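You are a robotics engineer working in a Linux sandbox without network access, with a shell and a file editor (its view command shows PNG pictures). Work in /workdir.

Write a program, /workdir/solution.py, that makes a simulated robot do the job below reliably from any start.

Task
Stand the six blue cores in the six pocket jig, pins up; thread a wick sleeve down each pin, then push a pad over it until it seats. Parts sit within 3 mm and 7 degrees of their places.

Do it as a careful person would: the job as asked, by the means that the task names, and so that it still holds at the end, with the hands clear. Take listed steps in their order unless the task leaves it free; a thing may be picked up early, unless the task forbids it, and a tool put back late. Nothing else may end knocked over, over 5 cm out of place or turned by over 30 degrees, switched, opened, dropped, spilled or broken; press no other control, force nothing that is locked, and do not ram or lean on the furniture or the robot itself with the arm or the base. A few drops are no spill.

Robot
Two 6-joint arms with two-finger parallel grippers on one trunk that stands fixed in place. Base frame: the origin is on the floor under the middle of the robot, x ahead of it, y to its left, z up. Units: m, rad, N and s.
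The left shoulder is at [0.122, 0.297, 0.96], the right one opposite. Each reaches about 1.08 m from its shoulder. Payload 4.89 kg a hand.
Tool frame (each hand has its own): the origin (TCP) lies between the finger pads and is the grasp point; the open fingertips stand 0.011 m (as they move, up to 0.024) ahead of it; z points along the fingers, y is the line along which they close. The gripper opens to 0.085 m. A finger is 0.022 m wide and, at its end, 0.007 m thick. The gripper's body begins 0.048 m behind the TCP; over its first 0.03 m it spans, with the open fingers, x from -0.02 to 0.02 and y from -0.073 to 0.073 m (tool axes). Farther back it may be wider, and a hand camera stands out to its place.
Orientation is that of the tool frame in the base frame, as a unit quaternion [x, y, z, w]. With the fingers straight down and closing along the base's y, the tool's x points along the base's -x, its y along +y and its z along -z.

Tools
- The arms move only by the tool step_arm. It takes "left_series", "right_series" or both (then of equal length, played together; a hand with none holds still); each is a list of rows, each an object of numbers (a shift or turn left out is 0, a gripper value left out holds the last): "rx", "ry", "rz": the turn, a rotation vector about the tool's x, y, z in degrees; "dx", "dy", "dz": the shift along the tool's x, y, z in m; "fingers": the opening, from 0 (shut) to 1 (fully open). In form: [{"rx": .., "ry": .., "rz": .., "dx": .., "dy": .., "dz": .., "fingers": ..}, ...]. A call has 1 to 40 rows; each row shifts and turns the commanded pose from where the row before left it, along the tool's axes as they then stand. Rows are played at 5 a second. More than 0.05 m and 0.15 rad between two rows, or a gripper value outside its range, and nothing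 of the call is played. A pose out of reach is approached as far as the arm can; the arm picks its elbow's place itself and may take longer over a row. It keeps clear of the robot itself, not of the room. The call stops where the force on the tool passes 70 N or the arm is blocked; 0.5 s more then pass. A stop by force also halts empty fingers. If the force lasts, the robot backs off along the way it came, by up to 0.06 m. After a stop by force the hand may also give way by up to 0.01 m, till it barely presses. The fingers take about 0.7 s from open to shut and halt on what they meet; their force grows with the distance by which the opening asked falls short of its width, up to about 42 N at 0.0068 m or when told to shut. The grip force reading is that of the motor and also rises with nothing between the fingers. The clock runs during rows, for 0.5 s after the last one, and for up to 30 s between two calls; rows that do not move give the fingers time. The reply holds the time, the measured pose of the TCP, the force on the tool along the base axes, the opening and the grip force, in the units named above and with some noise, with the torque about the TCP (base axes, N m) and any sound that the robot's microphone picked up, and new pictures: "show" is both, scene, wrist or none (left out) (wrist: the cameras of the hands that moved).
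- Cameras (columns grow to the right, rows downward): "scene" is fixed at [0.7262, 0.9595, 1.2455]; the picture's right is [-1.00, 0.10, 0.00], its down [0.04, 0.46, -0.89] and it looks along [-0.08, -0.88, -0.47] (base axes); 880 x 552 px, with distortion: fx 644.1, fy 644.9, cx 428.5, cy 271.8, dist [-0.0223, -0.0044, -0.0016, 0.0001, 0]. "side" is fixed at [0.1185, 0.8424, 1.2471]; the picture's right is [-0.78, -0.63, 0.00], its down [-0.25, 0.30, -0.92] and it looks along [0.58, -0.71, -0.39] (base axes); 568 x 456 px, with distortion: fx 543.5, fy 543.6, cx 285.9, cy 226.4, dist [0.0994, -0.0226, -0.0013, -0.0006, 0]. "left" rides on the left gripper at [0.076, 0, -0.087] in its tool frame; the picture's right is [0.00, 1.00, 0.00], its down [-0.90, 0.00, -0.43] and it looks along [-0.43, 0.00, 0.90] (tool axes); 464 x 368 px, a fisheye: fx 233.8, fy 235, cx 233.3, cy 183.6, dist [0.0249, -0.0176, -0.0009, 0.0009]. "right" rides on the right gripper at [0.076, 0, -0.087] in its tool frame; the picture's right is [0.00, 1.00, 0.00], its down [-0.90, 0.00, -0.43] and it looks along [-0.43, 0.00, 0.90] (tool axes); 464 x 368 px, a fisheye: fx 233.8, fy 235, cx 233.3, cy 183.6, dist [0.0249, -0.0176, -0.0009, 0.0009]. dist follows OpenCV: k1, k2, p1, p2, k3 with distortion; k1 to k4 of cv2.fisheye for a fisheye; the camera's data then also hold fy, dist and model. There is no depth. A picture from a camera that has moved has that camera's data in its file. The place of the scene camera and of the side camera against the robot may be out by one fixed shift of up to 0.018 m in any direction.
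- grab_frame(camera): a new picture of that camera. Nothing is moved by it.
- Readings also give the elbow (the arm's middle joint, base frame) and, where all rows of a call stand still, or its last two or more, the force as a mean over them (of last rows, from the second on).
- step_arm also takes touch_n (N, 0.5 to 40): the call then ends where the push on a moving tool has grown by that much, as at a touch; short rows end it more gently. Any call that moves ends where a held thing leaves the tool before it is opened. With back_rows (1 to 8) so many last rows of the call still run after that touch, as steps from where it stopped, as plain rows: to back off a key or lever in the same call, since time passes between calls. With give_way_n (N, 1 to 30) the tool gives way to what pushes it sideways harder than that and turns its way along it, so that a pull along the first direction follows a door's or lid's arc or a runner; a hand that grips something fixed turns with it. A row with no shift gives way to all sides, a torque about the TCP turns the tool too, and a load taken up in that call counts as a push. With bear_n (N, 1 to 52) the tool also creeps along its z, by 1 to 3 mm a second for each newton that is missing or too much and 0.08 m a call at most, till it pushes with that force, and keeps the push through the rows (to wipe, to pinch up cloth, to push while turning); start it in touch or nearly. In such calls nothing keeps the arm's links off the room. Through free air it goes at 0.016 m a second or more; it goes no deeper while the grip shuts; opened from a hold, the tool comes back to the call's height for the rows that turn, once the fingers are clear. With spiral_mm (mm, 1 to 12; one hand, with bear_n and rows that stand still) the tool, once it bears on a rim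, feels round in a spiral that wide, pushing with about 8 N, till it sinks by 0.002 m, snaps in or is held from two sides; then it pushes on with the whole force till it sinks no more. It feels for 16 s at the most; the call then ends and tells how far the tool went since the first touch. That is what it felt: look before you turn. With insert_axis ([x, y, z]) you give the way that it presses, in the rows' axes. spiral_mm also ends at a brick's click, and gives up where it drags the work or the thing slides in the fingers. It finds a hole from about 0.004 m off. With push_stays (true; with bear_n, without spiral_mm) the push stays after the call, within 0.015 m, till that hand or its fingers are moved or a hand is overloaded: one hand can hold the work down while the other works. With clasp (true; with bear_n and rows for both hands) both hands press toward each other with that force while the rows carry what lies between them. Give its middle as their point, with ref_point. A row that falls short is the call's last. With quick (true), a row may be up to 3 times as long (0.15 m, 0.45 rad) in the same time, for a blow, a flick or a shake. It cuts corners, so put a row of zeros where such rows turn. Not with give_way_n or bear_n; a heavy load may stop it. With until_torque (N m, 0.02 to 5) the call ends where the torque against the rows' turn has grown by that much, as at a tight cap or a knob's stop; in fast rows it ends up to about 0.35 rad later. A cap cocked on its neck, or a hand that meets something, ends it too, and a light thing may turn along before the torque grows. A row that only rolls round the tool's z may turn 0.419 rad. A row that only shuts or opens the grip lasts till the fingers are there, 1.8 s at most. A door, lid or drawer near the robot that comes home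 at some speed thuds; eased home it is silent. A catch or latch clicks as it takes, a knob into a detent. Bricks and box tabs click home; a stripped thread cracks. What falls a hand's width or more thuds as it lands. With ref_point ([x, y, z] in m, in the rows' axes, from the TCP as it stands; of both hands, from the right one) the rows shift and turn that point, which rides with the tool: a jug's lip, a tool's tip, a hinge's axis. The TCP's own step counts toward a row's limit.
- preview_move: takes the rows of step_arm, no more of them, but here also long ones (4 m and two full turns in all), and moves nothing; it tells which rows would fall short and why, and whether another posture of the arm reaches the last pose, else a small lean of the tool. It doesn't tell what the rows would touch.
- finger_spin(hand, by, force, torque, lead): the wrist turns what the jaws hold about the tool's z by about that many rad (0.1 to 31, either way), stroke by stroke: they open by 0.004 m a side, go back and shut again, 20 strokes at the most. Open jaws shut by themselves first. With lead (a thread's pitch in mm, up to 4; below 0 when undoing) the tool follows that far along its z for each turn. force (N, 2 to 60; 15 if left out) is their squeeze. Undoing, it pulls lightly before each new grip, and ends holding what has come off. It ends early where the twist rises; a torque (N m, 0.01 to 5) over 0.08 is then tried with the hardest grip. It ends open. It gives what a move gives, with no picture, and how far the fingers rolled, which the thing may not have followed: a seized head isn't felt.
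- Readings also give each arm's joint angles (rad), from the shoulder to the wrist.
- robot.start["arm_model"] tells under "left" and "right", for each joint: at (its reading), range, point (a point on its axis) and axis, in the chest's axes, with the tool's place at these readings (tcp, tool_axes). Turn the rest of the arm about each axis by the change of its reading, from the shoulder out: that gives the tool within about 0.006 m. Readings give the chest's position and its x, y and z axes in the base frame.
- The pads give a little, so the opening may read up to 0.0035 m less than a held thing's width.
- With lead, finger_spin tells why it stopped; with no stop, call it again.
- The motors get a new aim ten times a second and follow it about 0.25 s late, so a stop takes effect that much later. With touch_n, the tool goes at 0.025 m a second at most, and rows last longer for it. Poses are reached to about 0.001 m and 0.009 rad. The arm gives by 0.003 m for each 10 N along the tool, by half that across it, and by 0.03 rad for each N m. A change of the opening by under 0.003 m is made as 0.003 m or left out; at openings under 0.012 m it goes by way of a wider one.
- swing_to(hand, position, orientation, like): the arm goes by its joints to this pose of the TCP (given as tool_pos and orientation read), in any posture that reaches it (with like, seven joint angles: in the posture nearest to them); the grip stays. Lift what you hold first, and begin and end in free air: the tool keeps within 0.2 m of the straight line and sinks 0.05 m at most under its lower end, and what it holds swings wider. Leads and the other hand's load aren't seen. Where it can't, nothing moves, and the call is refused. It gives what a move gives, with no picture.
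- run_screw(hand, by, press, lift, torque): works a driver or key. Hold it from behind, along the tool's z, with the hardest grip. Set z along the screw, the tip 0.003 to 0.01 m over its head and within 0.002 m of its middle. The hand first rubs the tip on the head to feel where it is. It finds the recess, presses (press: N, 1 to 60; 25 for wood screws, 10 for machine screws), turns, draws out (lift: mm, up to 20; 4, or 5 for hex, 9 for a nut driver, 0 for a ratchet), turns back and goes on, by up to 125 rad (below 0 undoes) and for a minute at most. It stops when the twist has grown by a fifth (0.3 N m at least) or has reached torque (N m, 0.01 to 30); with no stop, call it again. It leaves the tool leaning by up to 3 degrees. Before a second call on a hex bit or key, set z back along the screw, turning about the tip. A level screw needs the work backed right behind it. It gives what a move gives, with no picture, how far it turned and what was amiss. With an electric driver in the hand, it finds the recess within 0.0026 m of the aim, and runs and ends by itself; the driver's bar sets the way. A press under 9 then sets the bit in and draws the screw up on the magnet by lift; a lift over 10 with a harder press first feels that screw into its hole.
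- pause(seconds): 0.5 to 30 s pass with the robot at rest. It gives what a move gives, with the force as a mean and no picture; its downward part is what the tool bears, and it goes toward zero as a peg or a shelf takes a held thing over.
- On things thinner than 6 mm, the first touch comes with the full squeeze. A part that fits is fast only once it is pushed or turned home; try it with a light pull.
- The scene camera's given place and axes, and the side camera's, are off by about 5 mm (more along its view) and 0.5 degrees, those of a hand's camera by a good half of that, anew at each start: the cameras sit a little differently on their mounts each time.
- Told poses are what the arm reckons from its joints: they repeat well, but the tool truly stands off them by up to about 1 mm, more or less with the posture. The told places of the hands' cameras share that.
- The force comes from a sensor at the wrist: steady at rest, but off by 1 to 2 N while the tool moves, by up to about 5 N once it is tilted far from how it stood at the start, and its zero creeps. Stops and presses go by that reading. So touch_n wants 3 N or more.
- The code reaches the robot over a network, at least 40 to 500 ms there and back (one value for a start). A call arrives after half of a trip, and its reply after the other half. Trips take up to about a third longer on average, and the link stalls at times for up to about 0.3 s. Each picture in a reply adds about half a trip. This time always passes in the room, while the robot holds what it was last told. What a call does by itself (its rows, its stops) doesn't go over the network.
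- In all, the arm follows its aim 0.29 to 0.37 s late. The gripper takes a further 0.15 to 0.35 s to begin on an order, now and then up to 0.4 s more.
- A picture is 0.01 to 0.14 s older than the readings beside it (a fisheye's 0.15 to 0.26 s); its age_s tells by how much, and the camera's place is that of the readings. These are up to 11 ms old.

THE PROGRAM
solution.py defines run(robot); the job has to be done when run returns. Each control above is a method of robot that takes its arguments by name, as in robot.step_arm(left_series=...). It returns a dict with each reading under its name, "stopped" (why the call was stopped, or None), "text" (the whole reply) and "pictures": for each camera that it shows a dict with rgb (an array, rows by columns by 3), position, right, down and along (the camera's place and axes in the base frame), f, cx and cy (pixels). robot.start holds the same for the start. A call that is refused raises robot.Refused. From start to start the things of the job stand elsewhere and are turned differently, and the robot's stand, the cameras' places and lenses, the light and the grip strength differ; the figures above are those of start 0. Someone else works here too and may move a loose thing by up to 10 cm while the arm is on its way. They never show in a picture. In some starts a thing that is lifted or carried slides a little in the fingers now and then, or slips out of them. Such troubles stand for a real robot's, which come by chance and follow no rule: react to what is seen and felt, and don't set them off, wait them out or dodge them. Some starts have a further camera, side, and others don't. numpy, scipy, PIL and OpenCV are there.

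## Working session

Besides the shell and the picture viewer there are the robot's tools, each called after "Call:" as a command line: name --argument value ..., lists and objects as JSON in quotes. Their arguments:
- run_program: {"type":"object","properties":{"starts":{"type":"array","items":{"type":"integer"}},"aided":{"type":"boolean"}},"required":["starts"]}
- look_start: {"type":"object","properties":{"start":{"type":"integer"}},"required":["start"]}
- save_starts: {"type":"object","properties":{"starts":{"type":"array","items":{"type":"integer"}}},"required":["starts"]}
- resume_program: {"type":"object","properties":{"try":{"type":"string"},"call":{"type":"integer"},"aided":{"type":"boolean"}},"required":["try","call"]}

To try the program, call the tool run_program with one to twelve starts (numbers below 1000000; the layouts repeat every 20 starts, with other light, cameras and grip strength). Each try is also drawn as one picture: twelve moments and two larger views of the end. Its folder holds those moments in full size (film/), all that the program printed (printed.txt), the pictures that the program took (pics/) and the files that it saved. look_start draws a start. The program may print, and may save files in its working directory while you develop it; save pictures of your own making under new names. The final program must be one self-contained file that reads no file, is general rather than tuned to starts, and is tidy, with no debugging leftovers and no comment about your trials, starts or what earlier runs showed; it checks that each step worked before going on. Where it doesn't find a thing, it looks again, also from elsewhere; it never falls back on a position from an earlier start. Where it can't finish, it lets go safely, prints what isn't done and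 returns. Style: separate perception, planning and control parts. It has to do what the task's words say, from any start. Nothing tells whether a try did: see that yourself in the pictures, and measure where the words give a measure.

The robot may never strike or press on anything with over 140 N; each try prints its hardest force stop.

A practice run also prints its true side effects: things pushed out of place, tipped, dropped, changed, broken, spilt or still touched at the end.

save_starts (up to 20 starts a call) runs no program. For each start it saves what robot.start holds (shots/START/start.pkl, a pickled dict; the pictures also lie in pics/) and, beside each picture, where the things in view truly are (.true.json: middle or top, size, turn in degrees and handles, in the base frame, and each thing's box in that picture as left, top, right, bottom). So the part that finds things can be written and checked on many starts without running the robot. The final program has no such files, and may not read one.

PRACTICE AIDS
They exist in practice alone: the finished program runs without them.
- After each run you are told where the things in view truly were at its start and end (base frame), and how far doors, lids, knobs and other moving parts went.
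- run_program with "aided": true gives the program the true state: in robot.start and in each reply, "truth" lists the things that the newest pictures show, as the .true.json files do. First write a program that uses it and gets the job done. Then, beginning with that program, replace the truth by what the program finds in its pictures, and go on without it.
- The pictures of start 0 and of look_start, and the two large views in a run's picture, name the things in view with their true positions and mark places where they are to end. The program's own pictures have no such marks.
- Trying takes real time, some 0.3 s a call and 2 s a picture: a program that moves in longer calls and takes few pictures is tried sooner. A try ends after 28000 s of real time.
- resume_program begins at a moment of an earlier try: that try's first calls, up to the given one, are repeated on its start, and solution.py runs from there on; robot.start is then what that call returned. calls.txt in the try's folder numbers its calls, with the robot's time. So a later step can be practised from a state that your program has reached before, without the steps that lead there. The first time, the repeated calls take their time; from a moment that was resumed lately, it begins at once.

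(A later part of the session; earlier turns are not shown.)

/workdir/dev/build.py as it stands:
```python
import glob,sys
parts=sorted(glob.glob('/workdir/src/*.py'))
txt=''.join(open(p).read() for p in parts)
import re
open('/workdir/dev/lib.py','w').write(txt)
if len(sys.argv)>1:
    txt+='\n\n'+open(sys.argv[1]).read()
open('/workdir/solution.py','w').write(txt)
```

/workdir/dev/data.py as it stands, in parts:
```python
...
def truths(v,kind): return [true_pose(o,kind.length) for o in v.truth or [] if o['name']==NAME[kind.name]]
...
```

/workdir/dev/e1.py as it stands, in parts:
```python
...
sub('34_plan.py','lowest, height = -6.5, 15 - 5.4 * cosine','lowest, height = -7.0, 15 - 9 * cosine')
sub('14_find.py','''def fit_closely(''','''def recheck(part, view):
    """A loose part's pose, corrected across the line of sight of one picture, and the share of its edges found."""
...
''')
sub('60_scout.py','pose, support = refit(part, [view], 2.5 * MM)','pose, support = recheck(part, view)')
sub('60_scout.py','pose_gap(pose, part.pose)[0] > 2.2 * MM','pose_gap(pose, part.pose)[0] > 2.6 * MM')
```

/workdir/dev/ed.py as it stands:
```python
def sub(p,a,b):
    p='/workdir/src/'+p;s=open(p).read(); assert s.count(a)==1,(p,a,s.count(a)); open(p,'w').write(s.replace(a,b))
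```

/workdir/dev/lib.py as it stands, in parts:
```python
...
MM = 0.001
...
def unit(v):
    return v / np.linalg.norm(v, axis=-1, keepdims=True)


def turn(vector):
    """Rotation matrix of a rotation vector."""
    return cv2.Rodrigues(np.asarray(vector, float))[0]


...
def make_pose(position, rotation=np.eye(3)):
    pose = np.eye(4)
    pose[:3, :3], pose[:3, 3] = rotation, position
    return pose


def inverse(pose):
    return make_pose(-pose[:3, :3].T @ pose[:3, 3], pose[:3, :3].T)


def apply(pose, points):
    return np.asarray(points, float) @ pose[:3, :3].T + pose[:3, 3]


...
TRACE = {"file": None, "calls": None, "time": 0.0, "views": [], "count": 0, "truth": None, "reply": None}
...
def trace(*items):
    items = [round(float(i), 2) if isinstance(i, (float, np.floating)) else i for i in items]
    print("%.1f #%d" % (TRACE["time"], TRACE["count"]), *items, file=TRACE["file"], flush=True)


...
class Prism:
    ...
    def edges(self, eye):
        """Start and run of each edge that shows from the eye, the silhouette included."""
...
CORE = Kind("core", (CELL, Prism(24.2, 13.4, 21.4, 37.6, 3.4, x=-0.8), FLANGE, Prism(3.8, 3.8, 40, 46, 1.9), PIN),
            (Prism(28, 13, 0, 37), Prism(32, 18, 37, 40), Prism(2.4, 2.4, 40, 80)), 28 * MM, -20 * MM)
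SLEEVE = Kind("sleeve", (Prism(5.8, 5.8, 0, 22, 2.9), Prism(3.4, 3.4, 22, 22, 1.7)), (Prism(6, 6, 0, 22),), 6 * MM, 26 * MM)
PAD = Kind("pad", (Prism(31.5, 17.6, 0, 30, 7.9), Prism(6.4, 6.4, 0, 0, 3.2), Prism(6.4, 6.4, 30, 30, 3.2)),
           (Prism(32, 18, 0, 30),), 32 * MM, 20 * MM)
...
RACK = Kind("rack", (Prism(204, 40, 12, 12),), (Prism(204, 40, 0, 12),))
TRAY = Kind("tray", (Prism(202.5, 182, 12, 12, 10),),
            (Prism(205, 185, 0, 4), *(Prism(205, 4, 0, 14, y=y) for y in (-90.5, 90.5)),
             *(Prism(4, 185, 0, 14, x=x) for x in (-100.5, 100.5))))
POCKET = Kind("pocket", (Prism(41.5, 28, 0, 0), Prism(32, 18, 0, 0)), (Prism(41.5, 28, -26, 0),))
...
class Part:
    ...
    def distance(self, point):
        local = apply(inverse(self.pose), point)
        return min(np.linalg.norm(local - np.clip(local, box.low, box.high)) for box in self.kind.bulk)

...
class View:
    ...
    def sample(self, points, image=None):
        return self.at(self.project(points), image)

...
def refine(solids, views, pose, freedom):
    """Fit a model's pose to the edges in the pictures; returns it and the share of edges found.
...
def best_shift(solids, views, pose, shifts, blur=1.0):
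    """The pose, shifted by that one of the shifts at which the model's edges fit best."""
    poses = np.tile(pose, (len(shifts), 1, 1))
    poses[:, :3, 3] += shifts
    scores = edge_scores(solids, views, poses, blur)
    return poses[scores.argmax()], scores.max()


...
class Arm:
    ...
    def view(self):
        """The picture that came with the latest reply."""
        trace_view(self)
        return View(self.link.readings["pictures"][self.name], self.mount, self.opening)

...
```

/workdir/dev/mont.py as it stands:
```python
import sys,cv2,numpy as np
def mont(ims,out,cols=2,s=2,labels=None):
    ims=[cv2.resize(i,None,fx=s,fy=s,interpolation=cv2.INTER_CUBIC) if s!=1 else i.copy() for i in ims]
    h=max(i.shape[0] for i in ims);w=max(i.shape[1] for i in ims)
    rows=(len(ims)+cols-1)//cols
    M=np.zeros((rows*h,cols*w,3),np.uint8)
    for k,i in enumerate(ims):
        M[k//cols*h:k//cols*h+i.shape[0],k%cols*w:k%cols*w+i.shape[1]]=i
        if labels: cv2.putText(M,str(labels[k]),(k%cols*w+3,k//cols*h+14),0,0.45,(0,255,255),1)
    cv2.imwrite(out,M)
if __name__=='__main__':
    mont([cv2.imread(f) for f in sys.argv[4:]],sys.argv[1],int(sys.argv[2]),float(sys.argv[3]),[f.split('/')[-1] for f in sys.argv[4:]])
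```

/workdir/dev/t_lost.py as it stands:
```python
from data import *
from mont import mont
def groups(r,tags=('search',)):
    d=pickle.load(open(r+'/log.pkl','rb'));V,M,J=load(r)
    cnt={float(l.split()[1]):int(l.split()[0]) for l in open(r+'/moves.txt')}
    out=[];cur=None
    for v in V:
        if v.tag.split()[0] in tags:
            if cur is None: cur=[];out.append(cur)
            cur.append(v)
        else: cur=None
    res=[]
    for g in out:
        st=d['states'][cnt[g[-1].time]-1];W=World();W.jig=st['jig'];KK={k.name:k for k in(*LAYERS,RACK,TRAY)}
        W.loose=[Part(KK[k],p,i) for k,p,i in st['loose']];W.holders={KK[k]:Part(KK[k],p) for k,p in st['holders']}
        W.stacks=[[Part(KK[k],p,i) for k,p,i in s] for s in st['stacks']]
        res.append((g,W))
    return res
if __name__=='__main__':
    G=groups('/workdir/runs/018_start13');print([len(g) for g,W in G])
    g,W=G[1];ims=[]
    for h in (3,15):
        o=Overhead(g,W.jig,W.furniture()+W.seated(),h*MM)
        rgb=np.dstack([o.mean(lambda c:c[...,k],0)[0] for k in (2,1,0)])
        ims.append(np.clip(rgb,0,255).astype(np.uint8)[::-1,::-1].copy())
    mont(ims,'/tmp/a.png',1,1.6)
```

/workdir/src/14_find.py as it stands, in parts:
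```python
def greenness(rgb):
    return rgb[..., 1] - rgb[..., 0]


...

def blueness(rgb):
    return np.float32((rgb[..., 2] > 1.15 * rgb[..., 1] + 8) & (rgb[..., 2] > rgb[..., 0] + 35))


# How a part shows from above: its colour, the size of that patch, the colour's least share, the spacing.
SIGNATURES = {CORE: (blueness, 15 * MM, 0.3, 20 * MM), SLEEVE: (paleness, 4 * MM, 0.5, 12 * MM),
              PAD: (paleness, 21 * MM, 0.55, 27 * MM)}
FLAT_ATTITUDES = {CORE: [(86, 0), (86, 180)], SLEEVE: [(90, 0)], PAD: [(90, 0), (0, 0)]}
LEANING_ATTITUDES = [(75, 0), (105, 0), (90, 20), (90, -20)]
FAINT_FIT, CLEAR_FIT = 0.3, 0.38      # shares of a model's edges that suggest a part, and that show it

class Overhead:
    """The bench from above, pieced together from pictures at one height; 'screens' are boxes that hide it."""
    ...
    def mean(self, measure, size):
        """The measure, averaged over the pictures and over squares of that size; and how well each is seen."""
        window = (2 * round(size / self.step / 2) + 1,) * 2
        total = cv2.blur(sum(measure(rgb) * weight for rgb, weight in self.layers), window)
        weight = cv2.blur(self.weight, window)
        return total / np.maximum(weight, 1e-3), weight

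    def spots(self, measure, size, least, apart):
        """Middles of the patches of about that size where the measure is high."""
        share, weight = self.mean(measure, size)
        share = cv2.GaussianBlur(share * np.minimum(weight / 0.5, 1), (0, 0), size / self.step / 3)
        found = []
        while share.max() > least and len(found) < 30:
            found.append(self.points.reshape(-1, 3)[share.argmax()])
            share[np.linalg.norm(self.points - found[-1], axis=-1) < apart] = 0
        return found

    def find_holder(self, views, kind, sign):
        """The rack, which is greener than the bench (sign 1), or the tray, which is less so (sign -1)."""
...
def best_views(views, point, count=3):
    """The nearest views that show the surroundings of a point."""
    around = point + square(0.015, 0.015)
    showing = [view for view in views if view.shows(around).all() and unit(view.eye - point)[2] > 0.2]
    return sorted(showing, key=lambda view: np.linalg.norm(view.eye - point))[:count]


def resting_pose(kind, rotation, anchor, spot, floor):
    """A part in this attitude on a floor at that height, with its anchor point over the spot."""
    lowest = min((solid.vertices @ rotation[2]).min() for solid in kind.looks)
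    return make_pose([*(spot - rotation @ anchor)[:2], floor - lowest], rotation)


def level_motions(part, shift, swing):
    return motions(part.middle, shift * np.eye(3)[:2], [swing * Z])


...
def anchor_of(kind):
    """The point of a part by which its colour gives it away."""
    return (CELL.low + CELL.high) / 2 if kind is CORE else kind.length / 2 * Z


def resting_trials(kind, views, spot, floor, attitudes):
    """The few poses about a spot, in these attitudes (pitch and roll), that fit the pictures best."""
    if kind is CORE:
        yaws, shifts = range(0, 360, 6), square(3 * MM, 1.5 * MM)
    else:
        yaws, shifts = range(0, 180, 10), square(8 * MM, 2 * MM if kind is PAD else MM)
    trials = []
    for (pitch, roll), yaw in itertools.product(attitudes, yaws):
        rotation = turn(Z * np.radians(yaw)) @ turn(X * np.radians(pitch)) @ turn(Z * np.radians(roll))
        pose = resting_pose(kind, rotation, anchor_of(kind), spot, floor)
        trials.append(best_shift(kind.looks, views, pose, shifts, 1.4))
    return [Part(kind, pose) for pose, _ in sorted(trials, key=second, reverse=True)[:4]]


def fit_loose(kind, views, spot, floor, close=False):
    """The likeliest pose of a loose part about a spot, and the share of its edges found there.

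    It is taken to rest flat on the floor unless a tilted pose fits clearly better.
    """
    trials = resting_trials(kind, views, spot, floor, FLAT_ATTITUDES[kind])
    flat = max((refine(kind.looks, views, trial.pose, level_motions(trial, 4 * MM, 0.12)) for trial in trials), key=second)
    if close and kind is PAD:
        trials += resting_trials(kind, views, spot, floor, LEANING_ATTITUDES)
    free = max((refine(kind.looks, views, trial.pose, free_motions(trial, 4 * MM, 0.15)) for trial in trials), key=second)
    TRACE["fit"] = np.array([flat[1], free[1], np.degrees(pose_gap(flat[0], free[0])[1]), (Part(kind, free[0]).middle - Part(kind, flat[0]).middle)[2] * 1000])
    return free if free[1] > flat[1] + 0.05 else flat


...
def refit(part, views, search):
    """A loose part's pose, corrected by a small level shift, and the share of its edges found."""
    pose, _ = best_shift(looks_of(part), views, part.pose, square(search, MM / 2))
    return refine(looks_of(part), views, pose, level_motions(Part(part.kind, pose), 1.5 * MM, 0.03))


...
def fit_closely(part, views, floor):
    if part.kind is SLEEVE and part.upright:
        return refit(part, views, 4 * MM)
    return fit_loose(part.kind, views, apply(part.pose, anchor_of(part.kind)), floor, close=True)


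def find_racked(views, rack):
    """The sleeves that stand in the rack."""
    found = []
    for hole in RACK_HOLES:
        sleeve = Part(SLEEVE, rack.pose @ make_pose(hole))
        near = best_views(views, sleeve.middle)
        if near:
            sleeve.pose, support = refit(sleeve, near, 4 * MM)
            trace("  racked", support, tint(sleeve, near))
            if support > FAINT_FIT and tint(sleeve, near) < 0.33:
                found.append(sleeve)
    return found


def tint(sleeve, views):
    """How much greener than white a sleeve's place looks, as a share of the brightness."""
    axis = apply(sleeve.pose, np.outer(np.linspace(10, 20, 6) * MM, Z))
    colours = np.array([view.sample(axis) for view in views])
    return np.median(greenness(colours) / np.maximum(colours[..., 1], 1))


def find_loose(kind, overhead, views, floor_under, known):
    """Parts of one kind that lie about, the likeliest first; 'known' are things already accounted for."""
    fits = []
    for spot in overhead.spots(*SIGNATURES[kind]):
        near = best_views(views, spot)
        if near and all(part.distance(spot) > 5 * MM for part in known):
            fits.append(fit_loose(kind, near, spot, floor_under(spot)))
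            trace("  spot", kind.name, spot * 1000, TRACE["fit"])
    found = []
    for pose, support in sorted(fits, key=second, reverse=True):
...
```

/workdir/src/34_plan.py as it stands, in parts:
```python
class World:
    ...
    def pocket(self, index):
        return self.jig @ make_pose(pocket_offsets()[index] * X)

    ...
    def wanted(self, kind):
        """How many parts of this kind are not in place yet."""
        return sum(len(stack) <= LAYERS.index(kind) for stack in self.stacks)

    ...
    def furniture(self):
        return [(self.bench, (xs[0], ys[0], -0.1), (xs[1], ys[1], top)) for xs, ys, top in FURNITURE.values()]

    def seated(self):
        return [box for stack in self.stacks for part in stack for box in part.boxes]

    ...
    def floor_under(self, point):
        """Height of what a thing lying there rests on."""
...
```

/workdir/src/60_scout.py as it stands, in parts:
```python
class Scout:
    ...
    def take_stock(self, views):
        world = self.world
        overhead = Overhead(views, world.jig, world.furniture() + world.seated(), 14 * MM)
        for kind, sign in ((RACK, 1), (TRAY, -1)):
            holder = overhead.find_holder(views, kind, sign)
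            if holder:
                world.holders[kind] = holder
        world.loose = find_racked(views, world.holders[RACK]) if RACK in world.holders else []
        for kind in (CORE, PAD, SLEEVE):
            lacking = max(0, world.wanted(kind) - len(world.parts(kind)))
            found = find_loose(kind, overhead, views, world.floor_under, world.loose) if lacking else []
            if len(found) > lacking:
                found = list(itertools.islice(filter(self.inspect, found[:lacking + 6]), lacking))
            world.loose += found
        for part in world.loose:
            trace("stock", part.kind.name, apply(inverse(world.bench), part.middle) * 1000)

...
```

View /tmp/a.png

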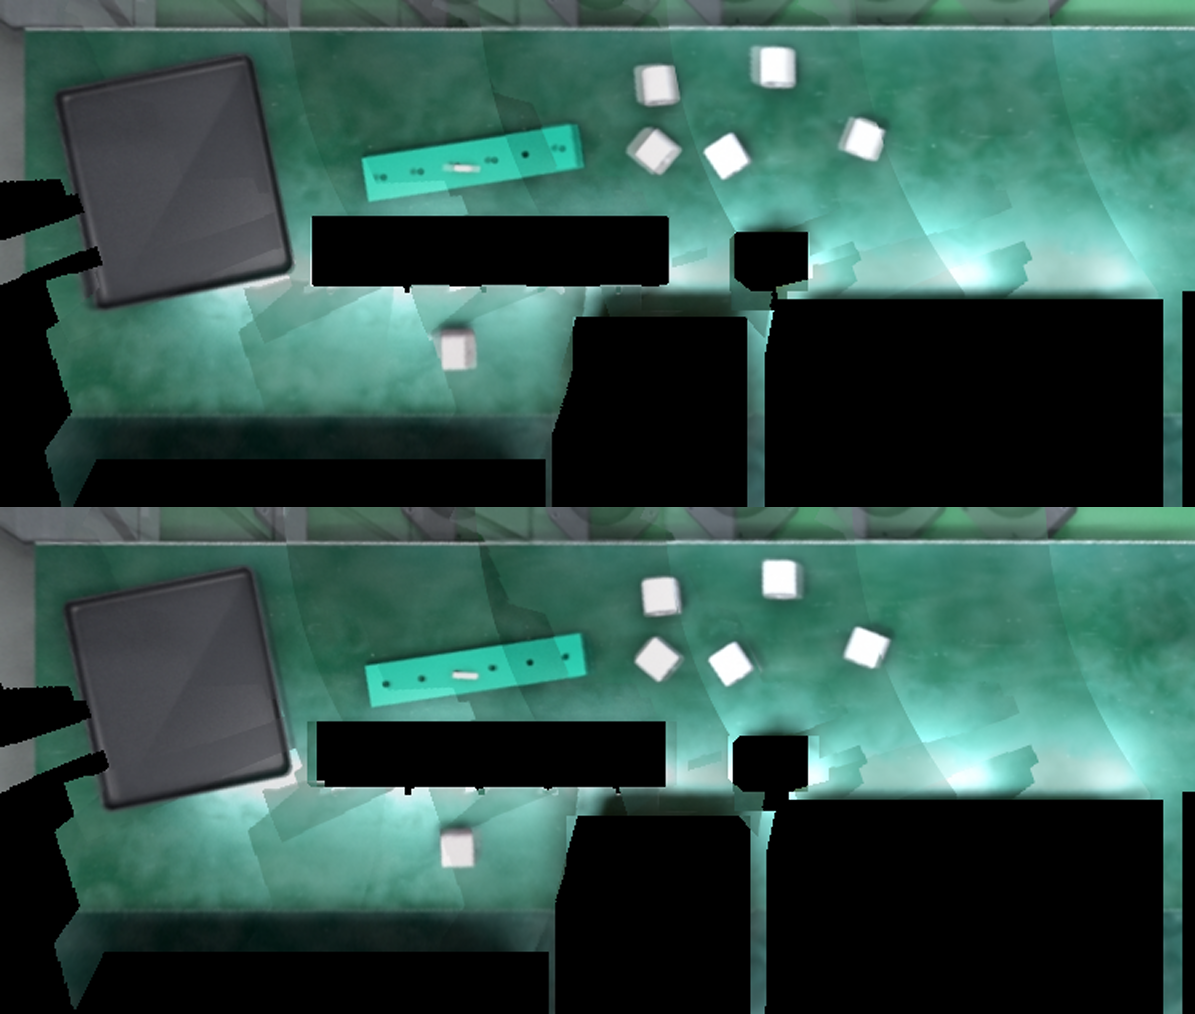

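```bash
cd /workdir/dev; cat > t_lost2.py <<'E'
from t_lost import *
def thin(rgb):
    ridge = cv2.morphologyEx(rgb[..., 0], cv2.MORPH_TOPHAT, np.ones((7, 7)))
    return np.minimum(ridge / 80, 1) * (rgb[...,0]>0.8*rgb.max(axis=-1))
G=groups('/workdir/runs/018_start13')
ims=[]
for n,(g,W) in enumerate(G[:17:2]+G[1:8:2]):
    T=[P for v in g for P in truths(v,SLEEVE) if abs(P[2,2])<0.5]
    tm=Part(SLEEVE,T[0]).middle if T else np.zeros(3)
    line=[]
    for h in (4,15):
        o=Overhead(g,W.jig,W.furniture()[1:]+W.seated()+[b for i in range(6) for b in Part(POCKET,W.pocket(i)).boxes],h*MM)
        share,weight=o.mean(thin,4*MM);share=cv2.GaussianBlur(share*np.minimum(weight/0.5,1),(0,0),4/1.5/3)
        S=o.spots(thin,4*MM,0.25,15*MM)
        line.append(' '.join('%.2f%s'%(share.ravel()[np.linalg.norm(o.points-s,axis=-1).argmin()],'*'*int(np.linalg.norm((s-tm)[:2])<0.012)) for s in S))
        if n==1: ims.append(cv2.cvtColor((share*255).astype(np.uint8)[::-1,::-1].copy(),8))
    print(len(g),' | '.join(line))
mont(ims,'/tmp/a.png',1,1.6)
E
python3 t_lost2.py
```

```text
9 0.90 0.86 0.84 0.83 0.82 0.80 0.79 0.77 0.77 0.73 0.71 0.71 0.67 0.66 0.65 0.65 0.64 0.63 0.62 0.62 0.61 0.60 0.59 0.59 0.58 0.57 0.57 0.57 0.57 0.57 | 0.83* 0.77 0.76 0.76 0.73 0.72 0.72 0.68 0.67 0.65 0.63 0.61 0.61 0.60 0.59 0.59 0.57 0.57 0.57 0.57 0.56 0.55 0.55 0.55 0.55 0.54 0.54 0.54 0.54 0.54
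9 0.90 0.90 0.89 0.88 0.88 0.87 0.86 0.85 0.84 0.82 0.78 0.73 0.72 0.72 0.65 0.65 0.65 0.61 0.60 0.59 0.58 0.57 0.57 0.56 0.56 0.56 0.55* 0.55 0.55 0.54 | 0.85 0.80* 0.80 0.79 0.79 0.78 0.77 0.75 0.72 0.72 0.71 0.70 0.69 0.69 0.69 0.67 0.63 0.61 0.60 0.60 0.59 0.59 0.58 0.57 0.57 0.55 0.54 0.54 0.54 0.54
9 0.91 0.91 0.90 0.88 0.84 0.84 0.84 0.83 0.82 0.77 0.76 0.74 0.70 0.70 0.67 0.66 0.65 0.65* 0.64 0.64 0.63 0.62 0.61 0.61 0.59 0.59 0.59 0.58 0.58 0.57 | 0.82 0.82 0.82* 0.79 0.78 0.74 0.74 0.71 0.70 0.69 0.68* 0.68 0.66 0.66 0.64 0.64 0.63 0.63 0.62 0.62 0.62 0.61 0.60 0.59 0.58 0.58 0.57 0.57 0.57 0.57
9 0.89 0.87 0.84 0.82 0.81 0.79 0.77 0.77 0.76 0.75 0.72 0.67 0.66 0.66 0.65 0.64 0.64 0.63 0.61 0.60 0.60* 0.59 0.59 0.58 0.58 0.57 0.57 0.56 0.56 0.56 | 0.81* 0.79 0.77 0.76 0.75 0.74 0.73 0.69 0.68 0.67 0.65 0.65 0.63 0.62 0.61 0.61 0.61 0.59 0.58 0.57 0.57 0.57 0.56 0.55* 0.54 0.54 0.54 0.54 0.53 0.53
9 0.90 0.90 0.89 0.89 0.86 0.82 0.82 0.81 0.79 0.77 0.75 0.73 0.72 0.68 0.65 0.65 0.64 0.61 0.60 0.59 0.58 0.58 0.58 0.56 0.56 0.55 0.55 0.55 0.55* 0.55 | 0.83 0.83 0.82* 0.80 0.79 0.75 0.75 0.73 0.71 0.71 0.70 0.68 0.66 0.65 0.65 0.65 0.64 0.62 0.61 0.60 0.58 0.58 0.57 0.57 0.55 0.55 0.55 0.55 0.55* 0.54
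9 0.91 0.90 0.87 0.87 0.86 0.86 0.86 0.84 0.82 0.81 0.77 0.75 0.74 0.72 0.68 0.68 0.66* 0.63 0.62 0.61 0.61 0.61 0.60 0.58 0.58 0.58 0.57 0.57 0.57 0.56 | 0.82 0.82 0.80* 0.78 0.78 0.76 0.75 0.75 0.74 0.73 0.72 0.70 0.68 0.66 0.66 0.66 0.65 0.63 0.62 0.61 0.60 0.59 0.59 0.58 0.58 0.56 0.56 0.56 0.55 0.55
9 0.88 0.87 0.85 0.82 0.82 0.81 0.79 0.76 0.75 0.73 0.70 0.68 0.67 0.66 0.63 0.63 0.62 0.61 0.60 0.58 0.58 0.57 0.57 0.57* 0.57 0.56 0.56 0.55 0.55 0.55 | 0.79 0.78* 0.78 0.78 0.73 0.72 0.72 0.72 0.68 0.67 0.67 0.66 0.64 0.63* 0.61 0.61 0.60 0.57 0.57 0.57 0.56 0.55 0.55 0.54 0.54 0.52 0.52 0.52 0.51 0.51
9 0.90 0.90 0.88 0.87 0.87 0.85 0.83 0.79 0.78 0.72 0.69 0.67 0.65 0.65 0.64 0.61 0.61 0.61 0.60 0.60 0.60 0.58 0.56 0.56 0.56 0.55 0.54 0.54 0.54* 0.54 | 0.85 0.83 0.80 0.80 0.80* 0.79 0.77 0.73 0.71 0.70 0.66 0.66 0.66 0.65 0.64 0.63 0.62 0.62 0.61 0.60 0.60 0.59 0.59 0.58 0.58 0.57 0.57 0.57 0.57 0.56
9 0.91 0.88 0.87 0.80 0.78 0.78 0.75* 0.71 0.70 0.68 0.67 0.65 0.63 0.60 0.59 0.58 0.58 0.57 0.57 0.57 0.56 0.56 0.55 0.55 0.55 0.55 0.55 0.55 0.54 0.54 | 0.83* 0.82 0.78 0.76 0.75 0.71 0.71 0.68 0.64 0.64 0.64 0.63 0.63 0.62 0.62 0.61 0.58 0.58 0.56 0.55 0.55 0.54 0.54 0.54 0.54 0.53 0.52 0.52 0.52 0.52
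6 0.92 0.89 0.85 0.85 0.85* 0.85 0.85 0.84 0.84 0.82 0.78 0.75 0.74 0.72 0.65 0.64 0.63 0.63 0.62 0.61 0.61 0.59 0.59 0.59 0.58 0.58 0.58 0.58 0.57 0.57 | 0.88 0.88 0.87 0.87* 0.84 0.81 0.80 0.79 0.78 0.77 0.74 0.74 0.74 0.74 0.71 0.68 0.66 0.65 0.65 0.64 0.63 0.63 0.63 0.62 0.62 0.62 0.61 0.60 0.59 0.58
6 0.90 0.88 0.84 0.82 0.79 0.79 0.77 0.73 0.71 0.67 0.67 0.64 0.63* 0.63 0.62 0.61 0.61 0.61 0.60 0.60 0.59 0.58 0.58 0.58 0.57 0.57 0.57 0.56 0.56 0.56 | 0.87 0.82 0.81* 0.76 0.76 0.74 0.74 0.71 0.69 0.66 0.65 0.64 0.62 0.61 0.61 0.61 0.60 0.59 0.58 0.58 0.58 0.58 0.57 0.57 0.57 0.56 0.55 0.54 0.54 0.53
9 0.90 0.88 0.88 0.87* 0.87 0.85 0.83 0.80 0.77 0.69 0.68 0.68 0.66 0.63 0.62 0.62 0.61 0.61 0.60 0.60 0.59 0.59 0.59 0.59 0.59 0.58 0.58 0.57 0.57 0.56 | 0.90 0.87 0.84 0.84* 0.84 0.83 0.79 0.76 0.76 0.73 0.71 0.69 0.68 0.67 0.66 0.65 0.64 0.64 0.62 0.62 0.59 0.59 0.59 0.58 0.58 0.58 0.57 0.57 0.56 0.56
6 0.93 0.89 0.88 0.87* 0.85 0.84 0.84 0.84 0.83 0.83 0.83 0.80 0.75 0.73 0.71 0.65 0.65 0.65 0.63 0.59 0.59 0.58 0.57 0.57 0.56 0.56 0.56 0.55 0.55 0.55 | 0.89 0.88 0.86* 0.86 0.84 0.84 0.84 0.83 0.81 0.80 0.80 0.78 0.74 0.71 0.70 0.69 0.67 0.65 0.65 0.65 0.65 0.64 0.63 0.63 0.61 0.60 0.59 0.58 0.57 0.57
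```

View /tmp/a.png

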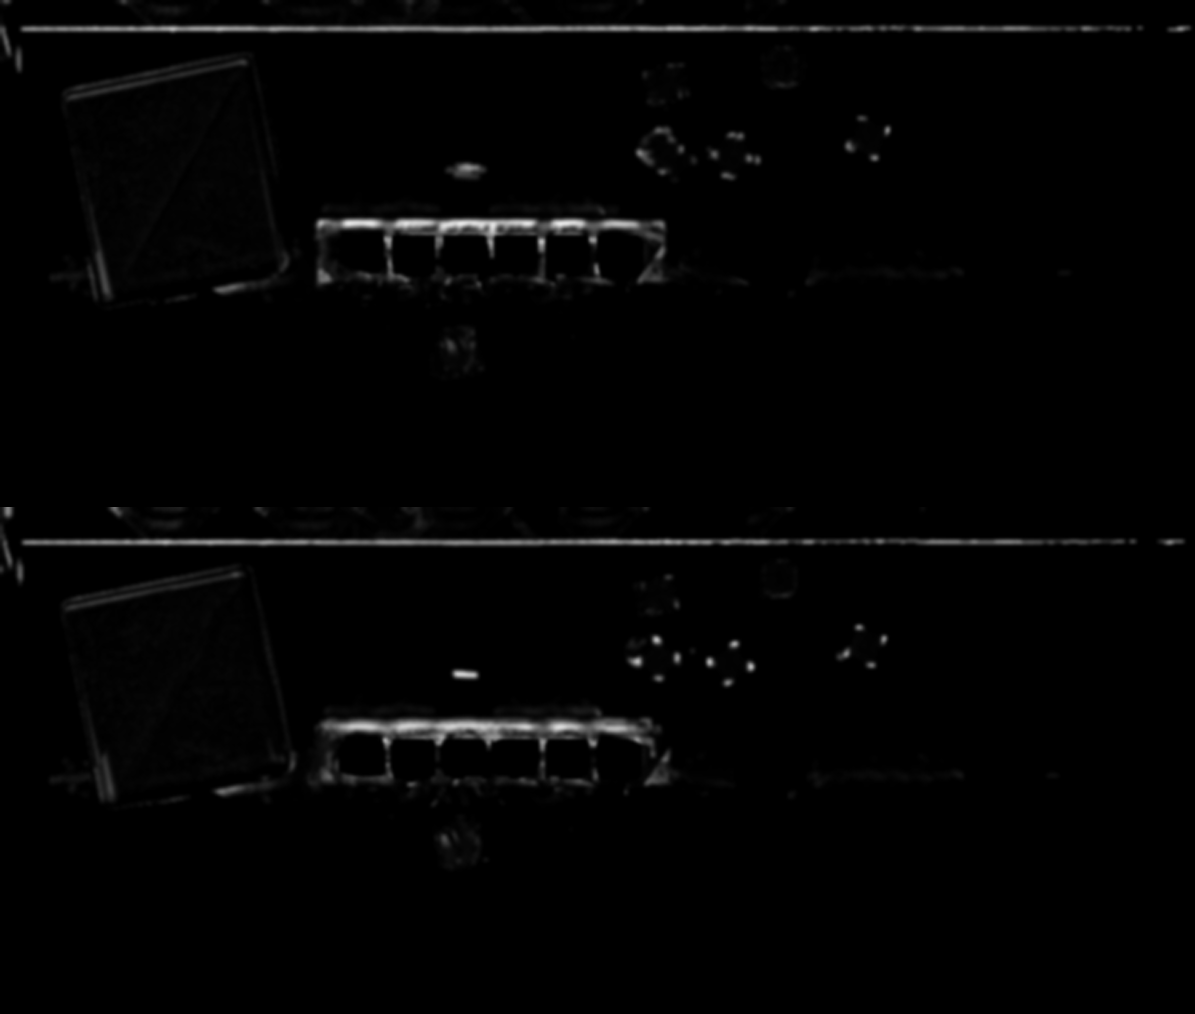

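```bash
cd /workdir/dev; cat > e2.py <<'E'
from ed import sub
f='14_find.py'
sub(f,'''def blueness(rgb):''','''def thinness(rgb):
    """High on small pale things in a map of the bench; long bright edges along its rows are left out."""
    ridges = cv2.morphologyEx(rgb[..., 0], cv2.MORPH_TOPHAT, np.ones((7, 7)))
    ridges = cv2.morphologyEx(ridges, cv2.MORPH_TOPHAT, np.ones((1, 23)))
    return np.minimum(ridges / 80, 1) * (rgb[..., 0] > 0.8 * rgb.max(axis=-1))


def blueness(rgb):''')
sub(f,'''SLEEVE: (paleness, 4 * MM, 0.5, 12 * MM),''','''SLEEVE: (thinness, 4 * MM, 0.3, 14 * MM),''')
sub(f,'''FLAT_ATTITUDES = {CORE: [(86, 0), (86, 180)], SLEEVE: [(90, 0)], PAD: [(90, 0), (0, 0)]}
LEANING_ATTITUDES = [(75, 0), (105, 0), (90, 20), (90, -20)]
''','''# Pitch and roll, in degrees, of a part that rests on a floor, and of one that leans on something.
FLAT_ATTITUDES = {CORE: [(86, 0), (86, 180)], SLEEVE: [(90, 0), (0, 0)], PAD: [(90, 0), (0, 0)]}
LEANING_ATTITUDES = {CORE: [(pitch, roll + side) for pitch, roll in ((70, 0), (102, 0), (86, 22), (86, -22)) for side in (0, 180)],
                     SLEEVE: [(65, 0), (115, 0), (40, 0), (140, 0)], PAD: [(75, 0), (105, 0), (90, 20), (90, -20)]}
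''')
sub(f,'''        """Middles of the patches of about that size where the measure is high."""''','''        """Middles of the patches of about that size where the measure is high, the highest first."""''')
sub(f,'''        found = []
        while share.max() > least and len(found) < 30:
            found.append(self.points.reshape(-1, 3)[share.argmax()])
            share[np.linalg.norm(self.points - found[-1], axis=-1) < apart] = 0
        return found
''','''        while share.max() > least:
            spot = self.points.reshape(-1, 3)[share.argmax()]
            share[np.linalg.norm(self.points - spot, axis=-1) < apart] = 0
            yield spot
''')
sub(f,'''    trials = []
    for (pitch, roll), yaw in itertools.product(attitudes, yaws):
        rotation = turn(Z * np.radians(yaw)) @ turn(X * np.radians(pitch)) @ turn(Z * np.radians(roll))
        pose = resting_pose(kind, rotation, anchor_of(kind), spot, floor)
        trials.append(best_shift(kind.looks, views, pose, shifts, 1.4))
    return [Part(kind, pose) for pose, _ in sorted(trials, key=second, reverse=True)[:4]]
''','''    trials = []
    for (pitch, roll), yaw in itertools.product(attitudes, yaws):
        if kind is not SLEEVE or pitch or not yaw:
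            rotation = turn(Z * np.radians(yaw)) @ turn(X * np.radians(pitch)) @ turn(Z * np.radians(roll))
            pose = resting_pose(kind, rotation, anchor_of(kind), spot, floor)
            trials.append(best_shift(kind.looks, views, pose, shifts, 1.4))
    trials = (Part(kind, pose) for pose, _ in sorted(trials, key=second, reverse=True))
    return list(itertools.islice((trial for trial in trials if has_its_colour(trial, views)), 4))
''')
sub(f,'''    flat = max((refine(kind.looks, views, trial.pose, level_motions(trial, 4 * MM, 0.12)) for trial in trials), key=second)
    if close and kind is PAD:
        trials += resting_trials(kind, views, spot, floor, LEANING_ATTITUDES)
    free =''','''    if not trials:
        return make_pose(spot), 0.0
    flat = max((refine(kind.looks, views, trial.pose, level_motions(trial, 4 * MM, 0.12)) for trial in trials), key=second)
    if close and (kind is PAD or flat[1] < CLEAR_FIT):
        trials += resting_trials(kind, views, spot, floor, LEANING_ATTITUDES[kind])
    free =''')
sub(f,'''    if part.kind is SLEEVE and part.upright:
        return refit(part, views, 4 * MM)
    return''','''    """The pose of a loose part as close pictures have it, and the share of its edges found."""
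    if part.kind is SLEEVE and part.upright:
        pose, support = refit(part, views, 4 * MM)
        if support > CLEAR_FIT and has_its_colour(Part(SLEEVE, pose), views):
            return pose, support
    return''')
sub(f,'''            trace("  racked", support, tint(sleeve, near))
            if support > FAINT_FIT and tint(sleeve, near) < 0.33:''','''            trace("  racked", support, has_its_colour(sleeve, near))
            if support > FAINT_FIT and has_its_colour(sleeve, near):''')
sub(f,'''def tint(sleeve, views):
    """How much greener than white a sleeve's place looks, as a share of the brightness."""
    axis = apply(sleeve.pose, np.outer(np.linspace(10, 20, 6) * MM, Z))
    colours = np.array([view.sample(axis) for view in views])
    return np.median(greenness(colours) / np.maximum(colours[..., 1], 1))


def find_loose(kind, overhead, views, floor_under, known):
    """Parts of one kind that lie about, the likeliest first; 'known' are things already accounted for."""
    fits = []
    for spot in overhead.spots(*SIGNATURES[kind]):
        near = best_views(views, spot)
        if near and all(part.distance(spot) > 5 * MM for part in known):
            fits.append(fit_loose(kind, near, spot, floor_under(spot)))
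            trace("  spot", kind.name, spot * 1000, TRACE["fit"])
''','''def find_loose(kind, overheads, views, floor_under, known):
    """Parts of one kind that lie about, the likeliest first; 'known' are things already accounted for."""
    fits = []
    for overhead in overheads:
        spots = (spot for spot in overhead.spots(*SIGNATURES[kind]) if all(part.distance(spot) > 5 * MM for part in known))
        for spot in itertools.islice(spots, 16):
            near = best_views(views, spot)
            if near:
                fits.append(fit_loose(kind, near, spot, floor_under(spot)))
                trace("  spot", kind.name, spot * 1000, TRACE["fit"])
''')
sub(f,'''def resting_trials(''','''def has_its_colour(part, views):
    """False for a sleeve, whose few edges much else can mimic, if its place looks green and not white."""
    if part.kind is not SLEEVE:
        return True
    colours = np.array([view.sample(apply(part.pose, np.outer(np.linspace(10, 20, 6) * MM, Z))) for view in views])
    return np.median(greenness(colours) / np.maximum(colours[..., 1], 1)) < 0.33


def resting_trials(''')
f='60_scout.py'
sub(f,'''        overhead = Overhead(views, world.jig, world.furniture() + world.seated(), 14 * MM)
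        for kind, sign in ((RACK, 1), (TRAY, -1)):
            holder = overhead.find_holder(views, kind, sign)''','''        high, low = (Overhead(views, world.jig, world.furniture() + world.seated(), height) for height in (14 * MM, 4 * MM))
        for kind, sign in ((RACK, 1), (TRAY, -1)):
            holder = high.find_holder(views, kind, sign)''')
sub(f,'''        for kind in (CORE, PAD, SLEEVE):
            lacking = max(0, world.wanted(kind) - len(world.parts(kind)))
            found = find_loose(kind, overhead, views''','''        for kind, overheads in ((CORE, [high]), (PAD, [high]), (SLEEVE, [high, low])):
            lacking = max(0, world.wanted(kind) - len(world.parts(kind)))
            found = find_loose(kind, overheads, views''')
E
python3 e2.py; python3 build.py exp_job.py; cat > t_lost3.py <<'E'
from t_lost import *
import time
r=sys.argv[1]
G=groups(r)
for n,(g,W) in enumerate(G):
    T=[P for v in g for P in truths(v,SLEEVE) if abs(P[2,2])<0.5]
    tm=Part(SLEEVE,T[0]).middle if T else np.zeros(3)
    t0=time.time()
    O=[Overhead(g,W.jig,W.furniture()+W.seated(),h*MM) for h in (14,4)]
    rk=find_racked(g,W.holders[RACK])
    known=[p for p in W.loose if p.kind is not SLEEVE]+rk
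    F=find_loose(SLEEVE,O,g,W.floor_under,known)
    print(n,len(g),'racked',[int(np.linalg.norm(p.middle-tm)*1000) for p in rk],'loose',[((p.middle-tm)*1000).round() if np.linalg.norm(p.middle-tm)<0.02 else (apply(inverse(W.bench),p.middle)*1000).round() for p in F],'%.1fs'%(time.time()-t0))
    for p in rk:
        if np.linalg.norm(p.middle-tm)<0.02:
            P,s=fit_closely(p,best_views(g,p.middle),W.floor_under(p.middle));print('   closely',(Part(SLEEVE,P).middle-tm)*1000,P[2,2],s)
E
python3 t_lost3.py /workdir/runs/018_start13
```

```text
0 9 racked [25, 59, 93] loose [array([363., -28.,   7.]), array([159.,   2.,   6.]), array([ 0.,  0., -0.]), array([-53., -18.,   6.]), array([381., 210.,   3.]), array([276., 209.,   3.]), array([112., -31.,   3.]), array([123., -17.,   9.])] 4.9s
1 6 racked [9] loose [array([ 1.,  0., -0.]), array([-246.,  210.,    3.]), array([ -5., 209.,   3.]), array([339., 209.,   3.])] 1.6s
   closely [0.48 9.08 1.06] 1.0 0.48377267315127526
2 9 racked [] loose [array([351., 235.,   3.]), array([453., 199.,   3.]), array([-0.,  0., -0.]), array([239., -33.,   3.]), array([442., 176.,   3.]), array([-58., -14.,   9.]), array([ 74., -21.,   9.]), array([ 14., -16.,   9.])] 3.6s
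3 6 racked [5] loose [array([-0., -0., -0.]), array([364., -20.,   7.]), array([188.,  -2.,   6.]), array([158.,  -4.,   6.]), array([379., 209.,   3.]), array([275., 209.,   3.])] 2.3s
   closely [-0.53  5.34  1.06] 1.0 0.4527934706169955
4 9 racked [] loose [array([363., -27.,   7.]), array([-0.,  0., -0.]), array([-341.,  209.,    3.]), array([336., 209.,   3.]), array([-63., -13.,   9.]), array([ 74., -15.,   9.]), array([ 14., -16.,   9.]), array([-31., -26.,   9.]), array([246., -30.,   3.])] 3.9s
5 9 racked [9] loose [array([-1.,  0., -0.]), array([367., -26.,   8.]), array([350., 234.,   3.]), array([442., 179.,   3.])] 2.3s
   closely [-1.22  0.52 -0.06] 6.123233995736766e-17 0.6989015353756386
6 9 racked [] loose [array([362., -29.,   7.]), array([158.,   3.,   6.]), array([-1.,  0., -0.]), array([380., 208.,   3.]), array([186.,  -0.,  17.]), array([-53., -17.,   7.]), array([ 15., -26.,   9.]), array([119., -34.,   3.]), array([276., 209.,   3.])] 5.2s
7 6 racked [9] loose [array([ 1.,  0., -0.]), array([334., 209.,   3.]), array([-350.,  208.,    3.]), array([ 91., 208.,   3.])] 1.7s
   closely [0.29 9.54 1.06] 1.0 0.5070544958840547
8 9 racked [] loose [array([351., 235.,   3.]), array([453., 200.,   3.]), array([-0.,  0., -0.]), array([442., 176.,   3.]), array([-58., -13.,   9.]), array([ 75., -20.,   7.]), array([100., -19.,   9.])] 3.5s
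9 6 racked [5] loose [array([-0., -0., -0.]), array([362., -30.,   7.]), array([366., -12.,   7.]), array([189.,  -3.,   6.]), array([159.,   4.,   6.]), array([ 29., 210.,   3.]), array([381., 210.,   3.]), array([273., 210.,   3.])] 2.7s
   closely [-0.52  5.58  1.06] 1.0 0.43785661175569085
10 9 racked [] loose [array([ 0.,  0., -0.]), array([-246.,  210.,    3.]), array([338., 209.,   3.]), array([-52., -17.,   6.]), array([ 75., -17.,   9.]), array([ 14., -16.,   9.])] 3.7s
11 6 racked [10] loose [array([-1.,  1., -0.]), array([351., 235.,   3.]), array([454., 203.,   3.]), array([442., 179.,   3.])] 1.4s
   closely [-0.66  9.97  1.06] 1.0 0.4539723521144553
12 9 racked [] loose [array([362., -28.,   7.]), array([189.,  -1.,   6.]), array([-0.,  0., -0.]), array([380., 210.,   3.]), array([119., -35.,   3.]), array([-40., -17.,   9.]), array([275., 210.,   3.]), array([117., -19.,   6.]), array([159.,  -5.,   6.]), array([ 25., -25.,   9.]), array([-58., -16.,   9.])] 5.3s
13 6 racked [9] loose [array([ 0., -0., -0.]), array([-129.,  -36.,    3.])] 1.1s
   closely [0.26 9.41 1.06] 1.0 0.502921762780229
14 9 racked [] loose [array([350., 237.,   3.]), array([452., 200.,   3.]), array([ 0., -0., -0.]), array([ 75., -20.,   7.]), array([-40., -16.,   9.]), array([-58., -15.,   9.])] 3.4s
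15 9 racked [5] loose [array([-0., -0., -0.]), array([374., -10.,   7.]), array([188.,  -4.,   6.]), array([362., -30.,   7.]), array([159.,   7.,   6.]), array([  4., -86.,   3.]), array([380., 210.,   3.]), array([396., 209.,   3.]), array([274., 209.,   3.])] 3.8s
   closely [-0.4   5.45  1.06] 1.0 0.436043844099657
16 9 racked [] loose [array([-0., -0., -0.]), array([-204.,   86.,    3.]), array([341., 209.,   3.]), array([-219.,  101.,    7.])] 3.2s
17 6 racked [9] loose [array([-1.,  0., -0.]), array([351., 233.,   3.]), array([454., 197.,   3.]), array([442., 174.,   3.])] 1.2s
   closely [-0.86  8.96  1.06] 1.0 0.4940861720273814
18 9 racked [] loose [array([362., -29.,   7.]), array([158.,   4.,   6.]), array([-1.,  0., -0.]), array([379., 210.,   3.]), array([274., 210.,   3.]), array([ 79., -25.,   9.])] 4.5s
```

```bash
cd /workdir/dev; cat > t_lost4.py <<'E'
from t_lost import *
def stands_out(part, views):
    axis=part.pose[:3,2];out=[]
    line=apply(part.pose,np.outer(np.linspace(10 if part.upright else 4,18,5)*MM,Z))
    for view in views:
        sight=unit(part.middle-view.eye);side=unit(np.cross(axis,sight));along=np.cross(sight,side)
        ends=apply(part.pose,np.outer([0,22*MM],Z))
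        red=lambda p: np.median(view.sample(p)[...,0])
        spread=np.outer([-1.5*MM,0,1.5*MM],side)
        around=[red(line+5.5*MM*side),red(line-5.5*MM*side),red(ends[0]-5.5*MM*along+spread),red(ends[1]+5.5*MM*along+spread)]
        out.append([red(line),max(around),sorted(around)[-2]])
    return np.array(out)
if __name__=='__main__':
  rows=[]
  for r in ('018_start13','018_start25','018_start0'):
    G=groups('/workdir/runs/'+r)
    for n,(g,W) in enumerate(G[:9]):
        T=[P for v in g for P in truths(v,SLEEVE)]
        O=[Overhead(g,W.jig,W.furniture()+W.seated(),h*MM) for h in (14,4)]
        rk=find_racked(g,W.holders[RACK])
        known=[p for p in W.loose if p.kind is not SLEEVE]+rk
        F=find_loose(SLEEVE,O,g,W.floor_under,known)
        for p in rk+F:
            true=any(np.linalg.norm(Part(SLEEVE,P).middle-p.middle)<0.004 and abs(P[:3,2]@p.pose[:3,2])>0.9 for P in T)
            near=best_views(g,p.middle);s=stands_out(p,near);sup=refit(p,near,MM)[1]
            rows.append((true,p.upright,round(sup,2),int(np.median(s[:,0])),int(np.median(s[:,0]-s[:,1])),int(np.median(s[:,0]-s[:,2])),(apply(inverse(W.bench),p.middle)*1000).round().astype(int).tolist()))
  rows.sort(key=lambda r:(r[0],-r[4]))
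  for r in [x for x in rows if x[0]]+[x for x in rows if not x[0]][:22]: print(*r)
E
python3 t_lost4.py
```

```text
Traceback (most recent call last):
  File "/workdir/dev/t_lost4.py", line 26, in <module>
    rows.append((true,p.upright,round(sup,2),int(np.median(s[:,0])),int(np.median(s[:,0]-s[:,1])),int(np.median(s[:,0]-s[:,2])),(apply(inverse(W.bench),p.middle)*1000).round().astype(int).tolist()))
                                                           ~^^^^^
IndexError: too many indices for array: array is 1-dimensional, but 2 were indexed
```

```bash
cd /workdir/dev; sed -i 's/near=best_views(g,p.middle);s=/near=best_views(g,p.middle)\n            if not near: continue\n            s=/' t_lost4.py; python3 t_lost4.py
```

```text
True False 0.78 246 163 172 [24, 79, 15]
True False 0.78 243 158 168 [24, 77, 15]
True False 0.78 233 154 161 [24, 77, 15]
True False 0.67 239 152 159 [24, 78, 15]
True False 0.42 241 151 152 [24, 78, 15]
True False 0.4 241 149 150 [24, 78, 15]
True False 0.46 245 149 150 [24, 78, 15]
True False 0.38 235 141 143 [24, 78, 15]
True True 0.57 192 124 134 [-75, 111, 16]
True True 0.55 156 98 101 [94, 131, 16]
True False 0.39 239 95 130 [23, 79, 15]
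True True 0.55 160 86 90 [-69, 96, 16]
True True 0.49 133 83 83 [-42, 115, 16]
True True 0.53 141 81 91 [-8, 119, 16]
True True 0.56 144 80 83 [61, 127, 16]
True True 0.53 134 72 86 [27, 123, 16]
True True 0.47 148 57 58 [-104, 130, 16]
True True 0.53 107 28 36 [-35, 91, 16]
True True 0.44 117 20 20 [-1, 86, 16]
False False 0.36 154 91 99 [380, 208, 3]
False False 0.33 174 49 114 [403, 208, 3]
False False 0.34 134 44 73 [91, 208, 3]
False True 0.45 239 34 156 [29, 78, 16]
False False 0.33 151 32 77 [276, 209, 3]
False False 0.42 173 31 52 [-341, 209, 3]
False False 0.31 88 27 37 [442, 176, 3]
False False 0.38 153 27 34 [-532, 207, 3]
False False 0.36 98 26 42 [442, 176, 3]
False True 0.36 215 18 125 [33, 79, 16]
False False 0.32 160 17 30 [275, 209, 3]
False False 0.5 131 17 24 [380, -31, 7]
False False 0.53 111 16 42 [363, -28, 7]
False False 0.54 112 16 41 [362, -29, 7]
False False 0.51 133 16 16 [381, -65, 7]
False False 0.32 104 13 18 [442, 179, 3]
False False 0.57 105 12 39 [363, -27, 7]
False False 0.41 125 11 21 [-5, 209, 3]
False False 0.37 218 10 10 [158, -4, 6]
False False 0.37 80 8 13 [186, 0, 17]
False False 0.33 159 8 15 [276, 209, 3]
False True 0.51 231 8 153 [33, 77, 16]
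```

```bash
cd /workdir/dev; cat > e3.py <<'E'
from ed import sub
f='14_find.py'
sub(f,'''def has_its_colour(part, views):
    """False for a sleeve, whose few edges much else can mimic, if its place looks green and not white."""
    if part.kind is not SLEEVE:
        return True
    colours = np.array([view.sample(apply(part.pose, np.outer(np.linspace(10, 20, 6) * MM, Z))) for view in views])
    return np.median(greenness(colours) / np.maximum(colours[..., 1], 1)) < 0.33
''','''def looks_white(sleeve, views):
    """Whether a sleeve's place shows white and not green: an empty hole of the rack has much the same edges."""
    colours = np.array([view.sample(apply(sleeve.pose, np.outer(np.linspace(10, 20, 6) * MM, Z))) for view in views])
    return np.median(greenness(colours) / np.maximum(colours[..., 1], 1)) < 0.33


def stands_out(sleeve, views):
    """From 0 to 1, how much brighter a sleeve's place is than what lies beside it and beyond its ends."""
    line, leads = apply(sleeve.pose, np.outer(np.linspace(0, SLEEVE.length, 7), Z)), []
    for view in views:
        sight = unit(sleeve.middle - view.eye)
        side = 5.5 * MM * unit(np.cross(sleeve.pose[:3, 2], sight))
        beyond, spread = np.cross(sight, side), np.outer([-0.3, 0, 0.3], side)
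        patches = line[1:-1], line[1:-1] + side, line[1:-1] - side, line[0] - beyond + spread, line[-1] + beyond + spread
        inside, *around = (np.median(view.sample(patch)[..., 0]) for patch in patches)
        leads.append(inside - np.mean(sorted(around)[-2:]))
    return np.clip(np.median(leads) / 70, 0, 1)
''')
sub(f,'(trial for trial in trials if has_its_colour(trial, views))','(trial for trial in trials if kind is not SLEEVE or looks_white(trial, views))')
sub(f,'has_its_colour(Part(SLEEVE, pose), views)','looks_white(Part(SLEEVE, pose), views)')
sub(f,'''support, has_its_colour(sleeve, near))''','''support, looks_white(sleeve, near))''')
sub(f,'''and has_its_colour(sleeve, near):''','''and looks_white(sleeve, near):''')
sub(f,'''    return free if free[1] > flat[1] + 0.05 else flat
''','''    pose, support = free if free[1] > flat[1] + 0.05 else flat
    return pose, support * (stands_out(Part(kind, pose), views) if kind is SLEEVE else 1)
''')
E
python3 e3.py; python3 build.py exp_job.py; python3 t_lost3.py /workdir/runs/018_start13 | cut -c1-200;  python3 t_lost3.py /workdir/runs/018_start25 | cut -c1-200
```

```text
0 9 racked [25, 59, 93] loose [array([ 0.,  0., -0.]), array([276., 209.,   3.])] 5.1s
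1 6 racked [9] loose [array([ 1.,  0., -0.])] 1.8s
   closely [0.48 9.08 1.06] 1.0 0.48377267315127526
2 9 racked [] loose [array([-0.,  0., -0.])] 3.9s
3 6 racked [5] loose [array([-0., -0., -0.])] 2.3s
   closely [-0.53  5.34  1.06] 1.0 0.4527934706169955
4 9 racked [] loose [array([-0.,  0., -0.])] 4.0s
5 9 racked [9] loose [array([-1.,  0., -0.])] 1.9s
   closely [-1.22  0.52 -0.06] 6.123233995736766e-17 0.6989015353756386
6 9 racked [] loose [array([-1.,  0., -0.]), array([380., 208.,   3.]), array([276., 208.,   3.])] 4.5s
7 6 racked [9] loose [array([ 1.,  0., -0.])] 1.7s
   closely [0.29 9.54 1.06] 1.0 0.5070544958840547
8 9 racked [] loose [array([-0.,  0., -0.])] 3.4s
9 6 racked [5] loose [array([-0., -0., -0.]), array([274., 209.,   3.]), array([380., 209.,   3.])] 2.7s
   closely [-0.52  5.58  1.06] 1.0 0.43785661175569085
10 9 racked [] loose [array([ 0.,  0., -0.])] 3.7s
11 6 racked [10] loose [array([-1.,  1., -0.])] 1.4s
   closely [-0.66  9.97  1.06] 1.0 0.4539723521144553
12 9 racked [] loose [array([-0.,  0., -0.]), array([380., 209.,   3.])] 5.7s
13 6 racked [9] loose [array([ 0., -0., -0.])] 1.1s
   closely [0.26 9.41 1.06] 1.0 0.502921762780229
14 9 racked [] loose [array([ 0., -0., -0.])] 4.0s
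15 9 racked [5] loose [array([-0., -0., -0.]), array([396., 209.,   3.])] 4.2s
   closely [-0.4   5.45  1.06] 1.0 0.436043844099657
16 9 racked [] loose [array([-0., -0., -0.])] 3.3s
17 6 racked [9] loose [array([-1.,  0., -0.])] 1.3s
   closely [-0.86  8.96  1.06] 1.0 0.4940861720273814
18 9 racked [] loose [array([-1.,  0., -0.]), array([263., 209.,   3.])] 4.8s
0 9 racked [1019] loose [array([403., 208.,   3.]), array([276., 208.,   3.])] 3.8s
```

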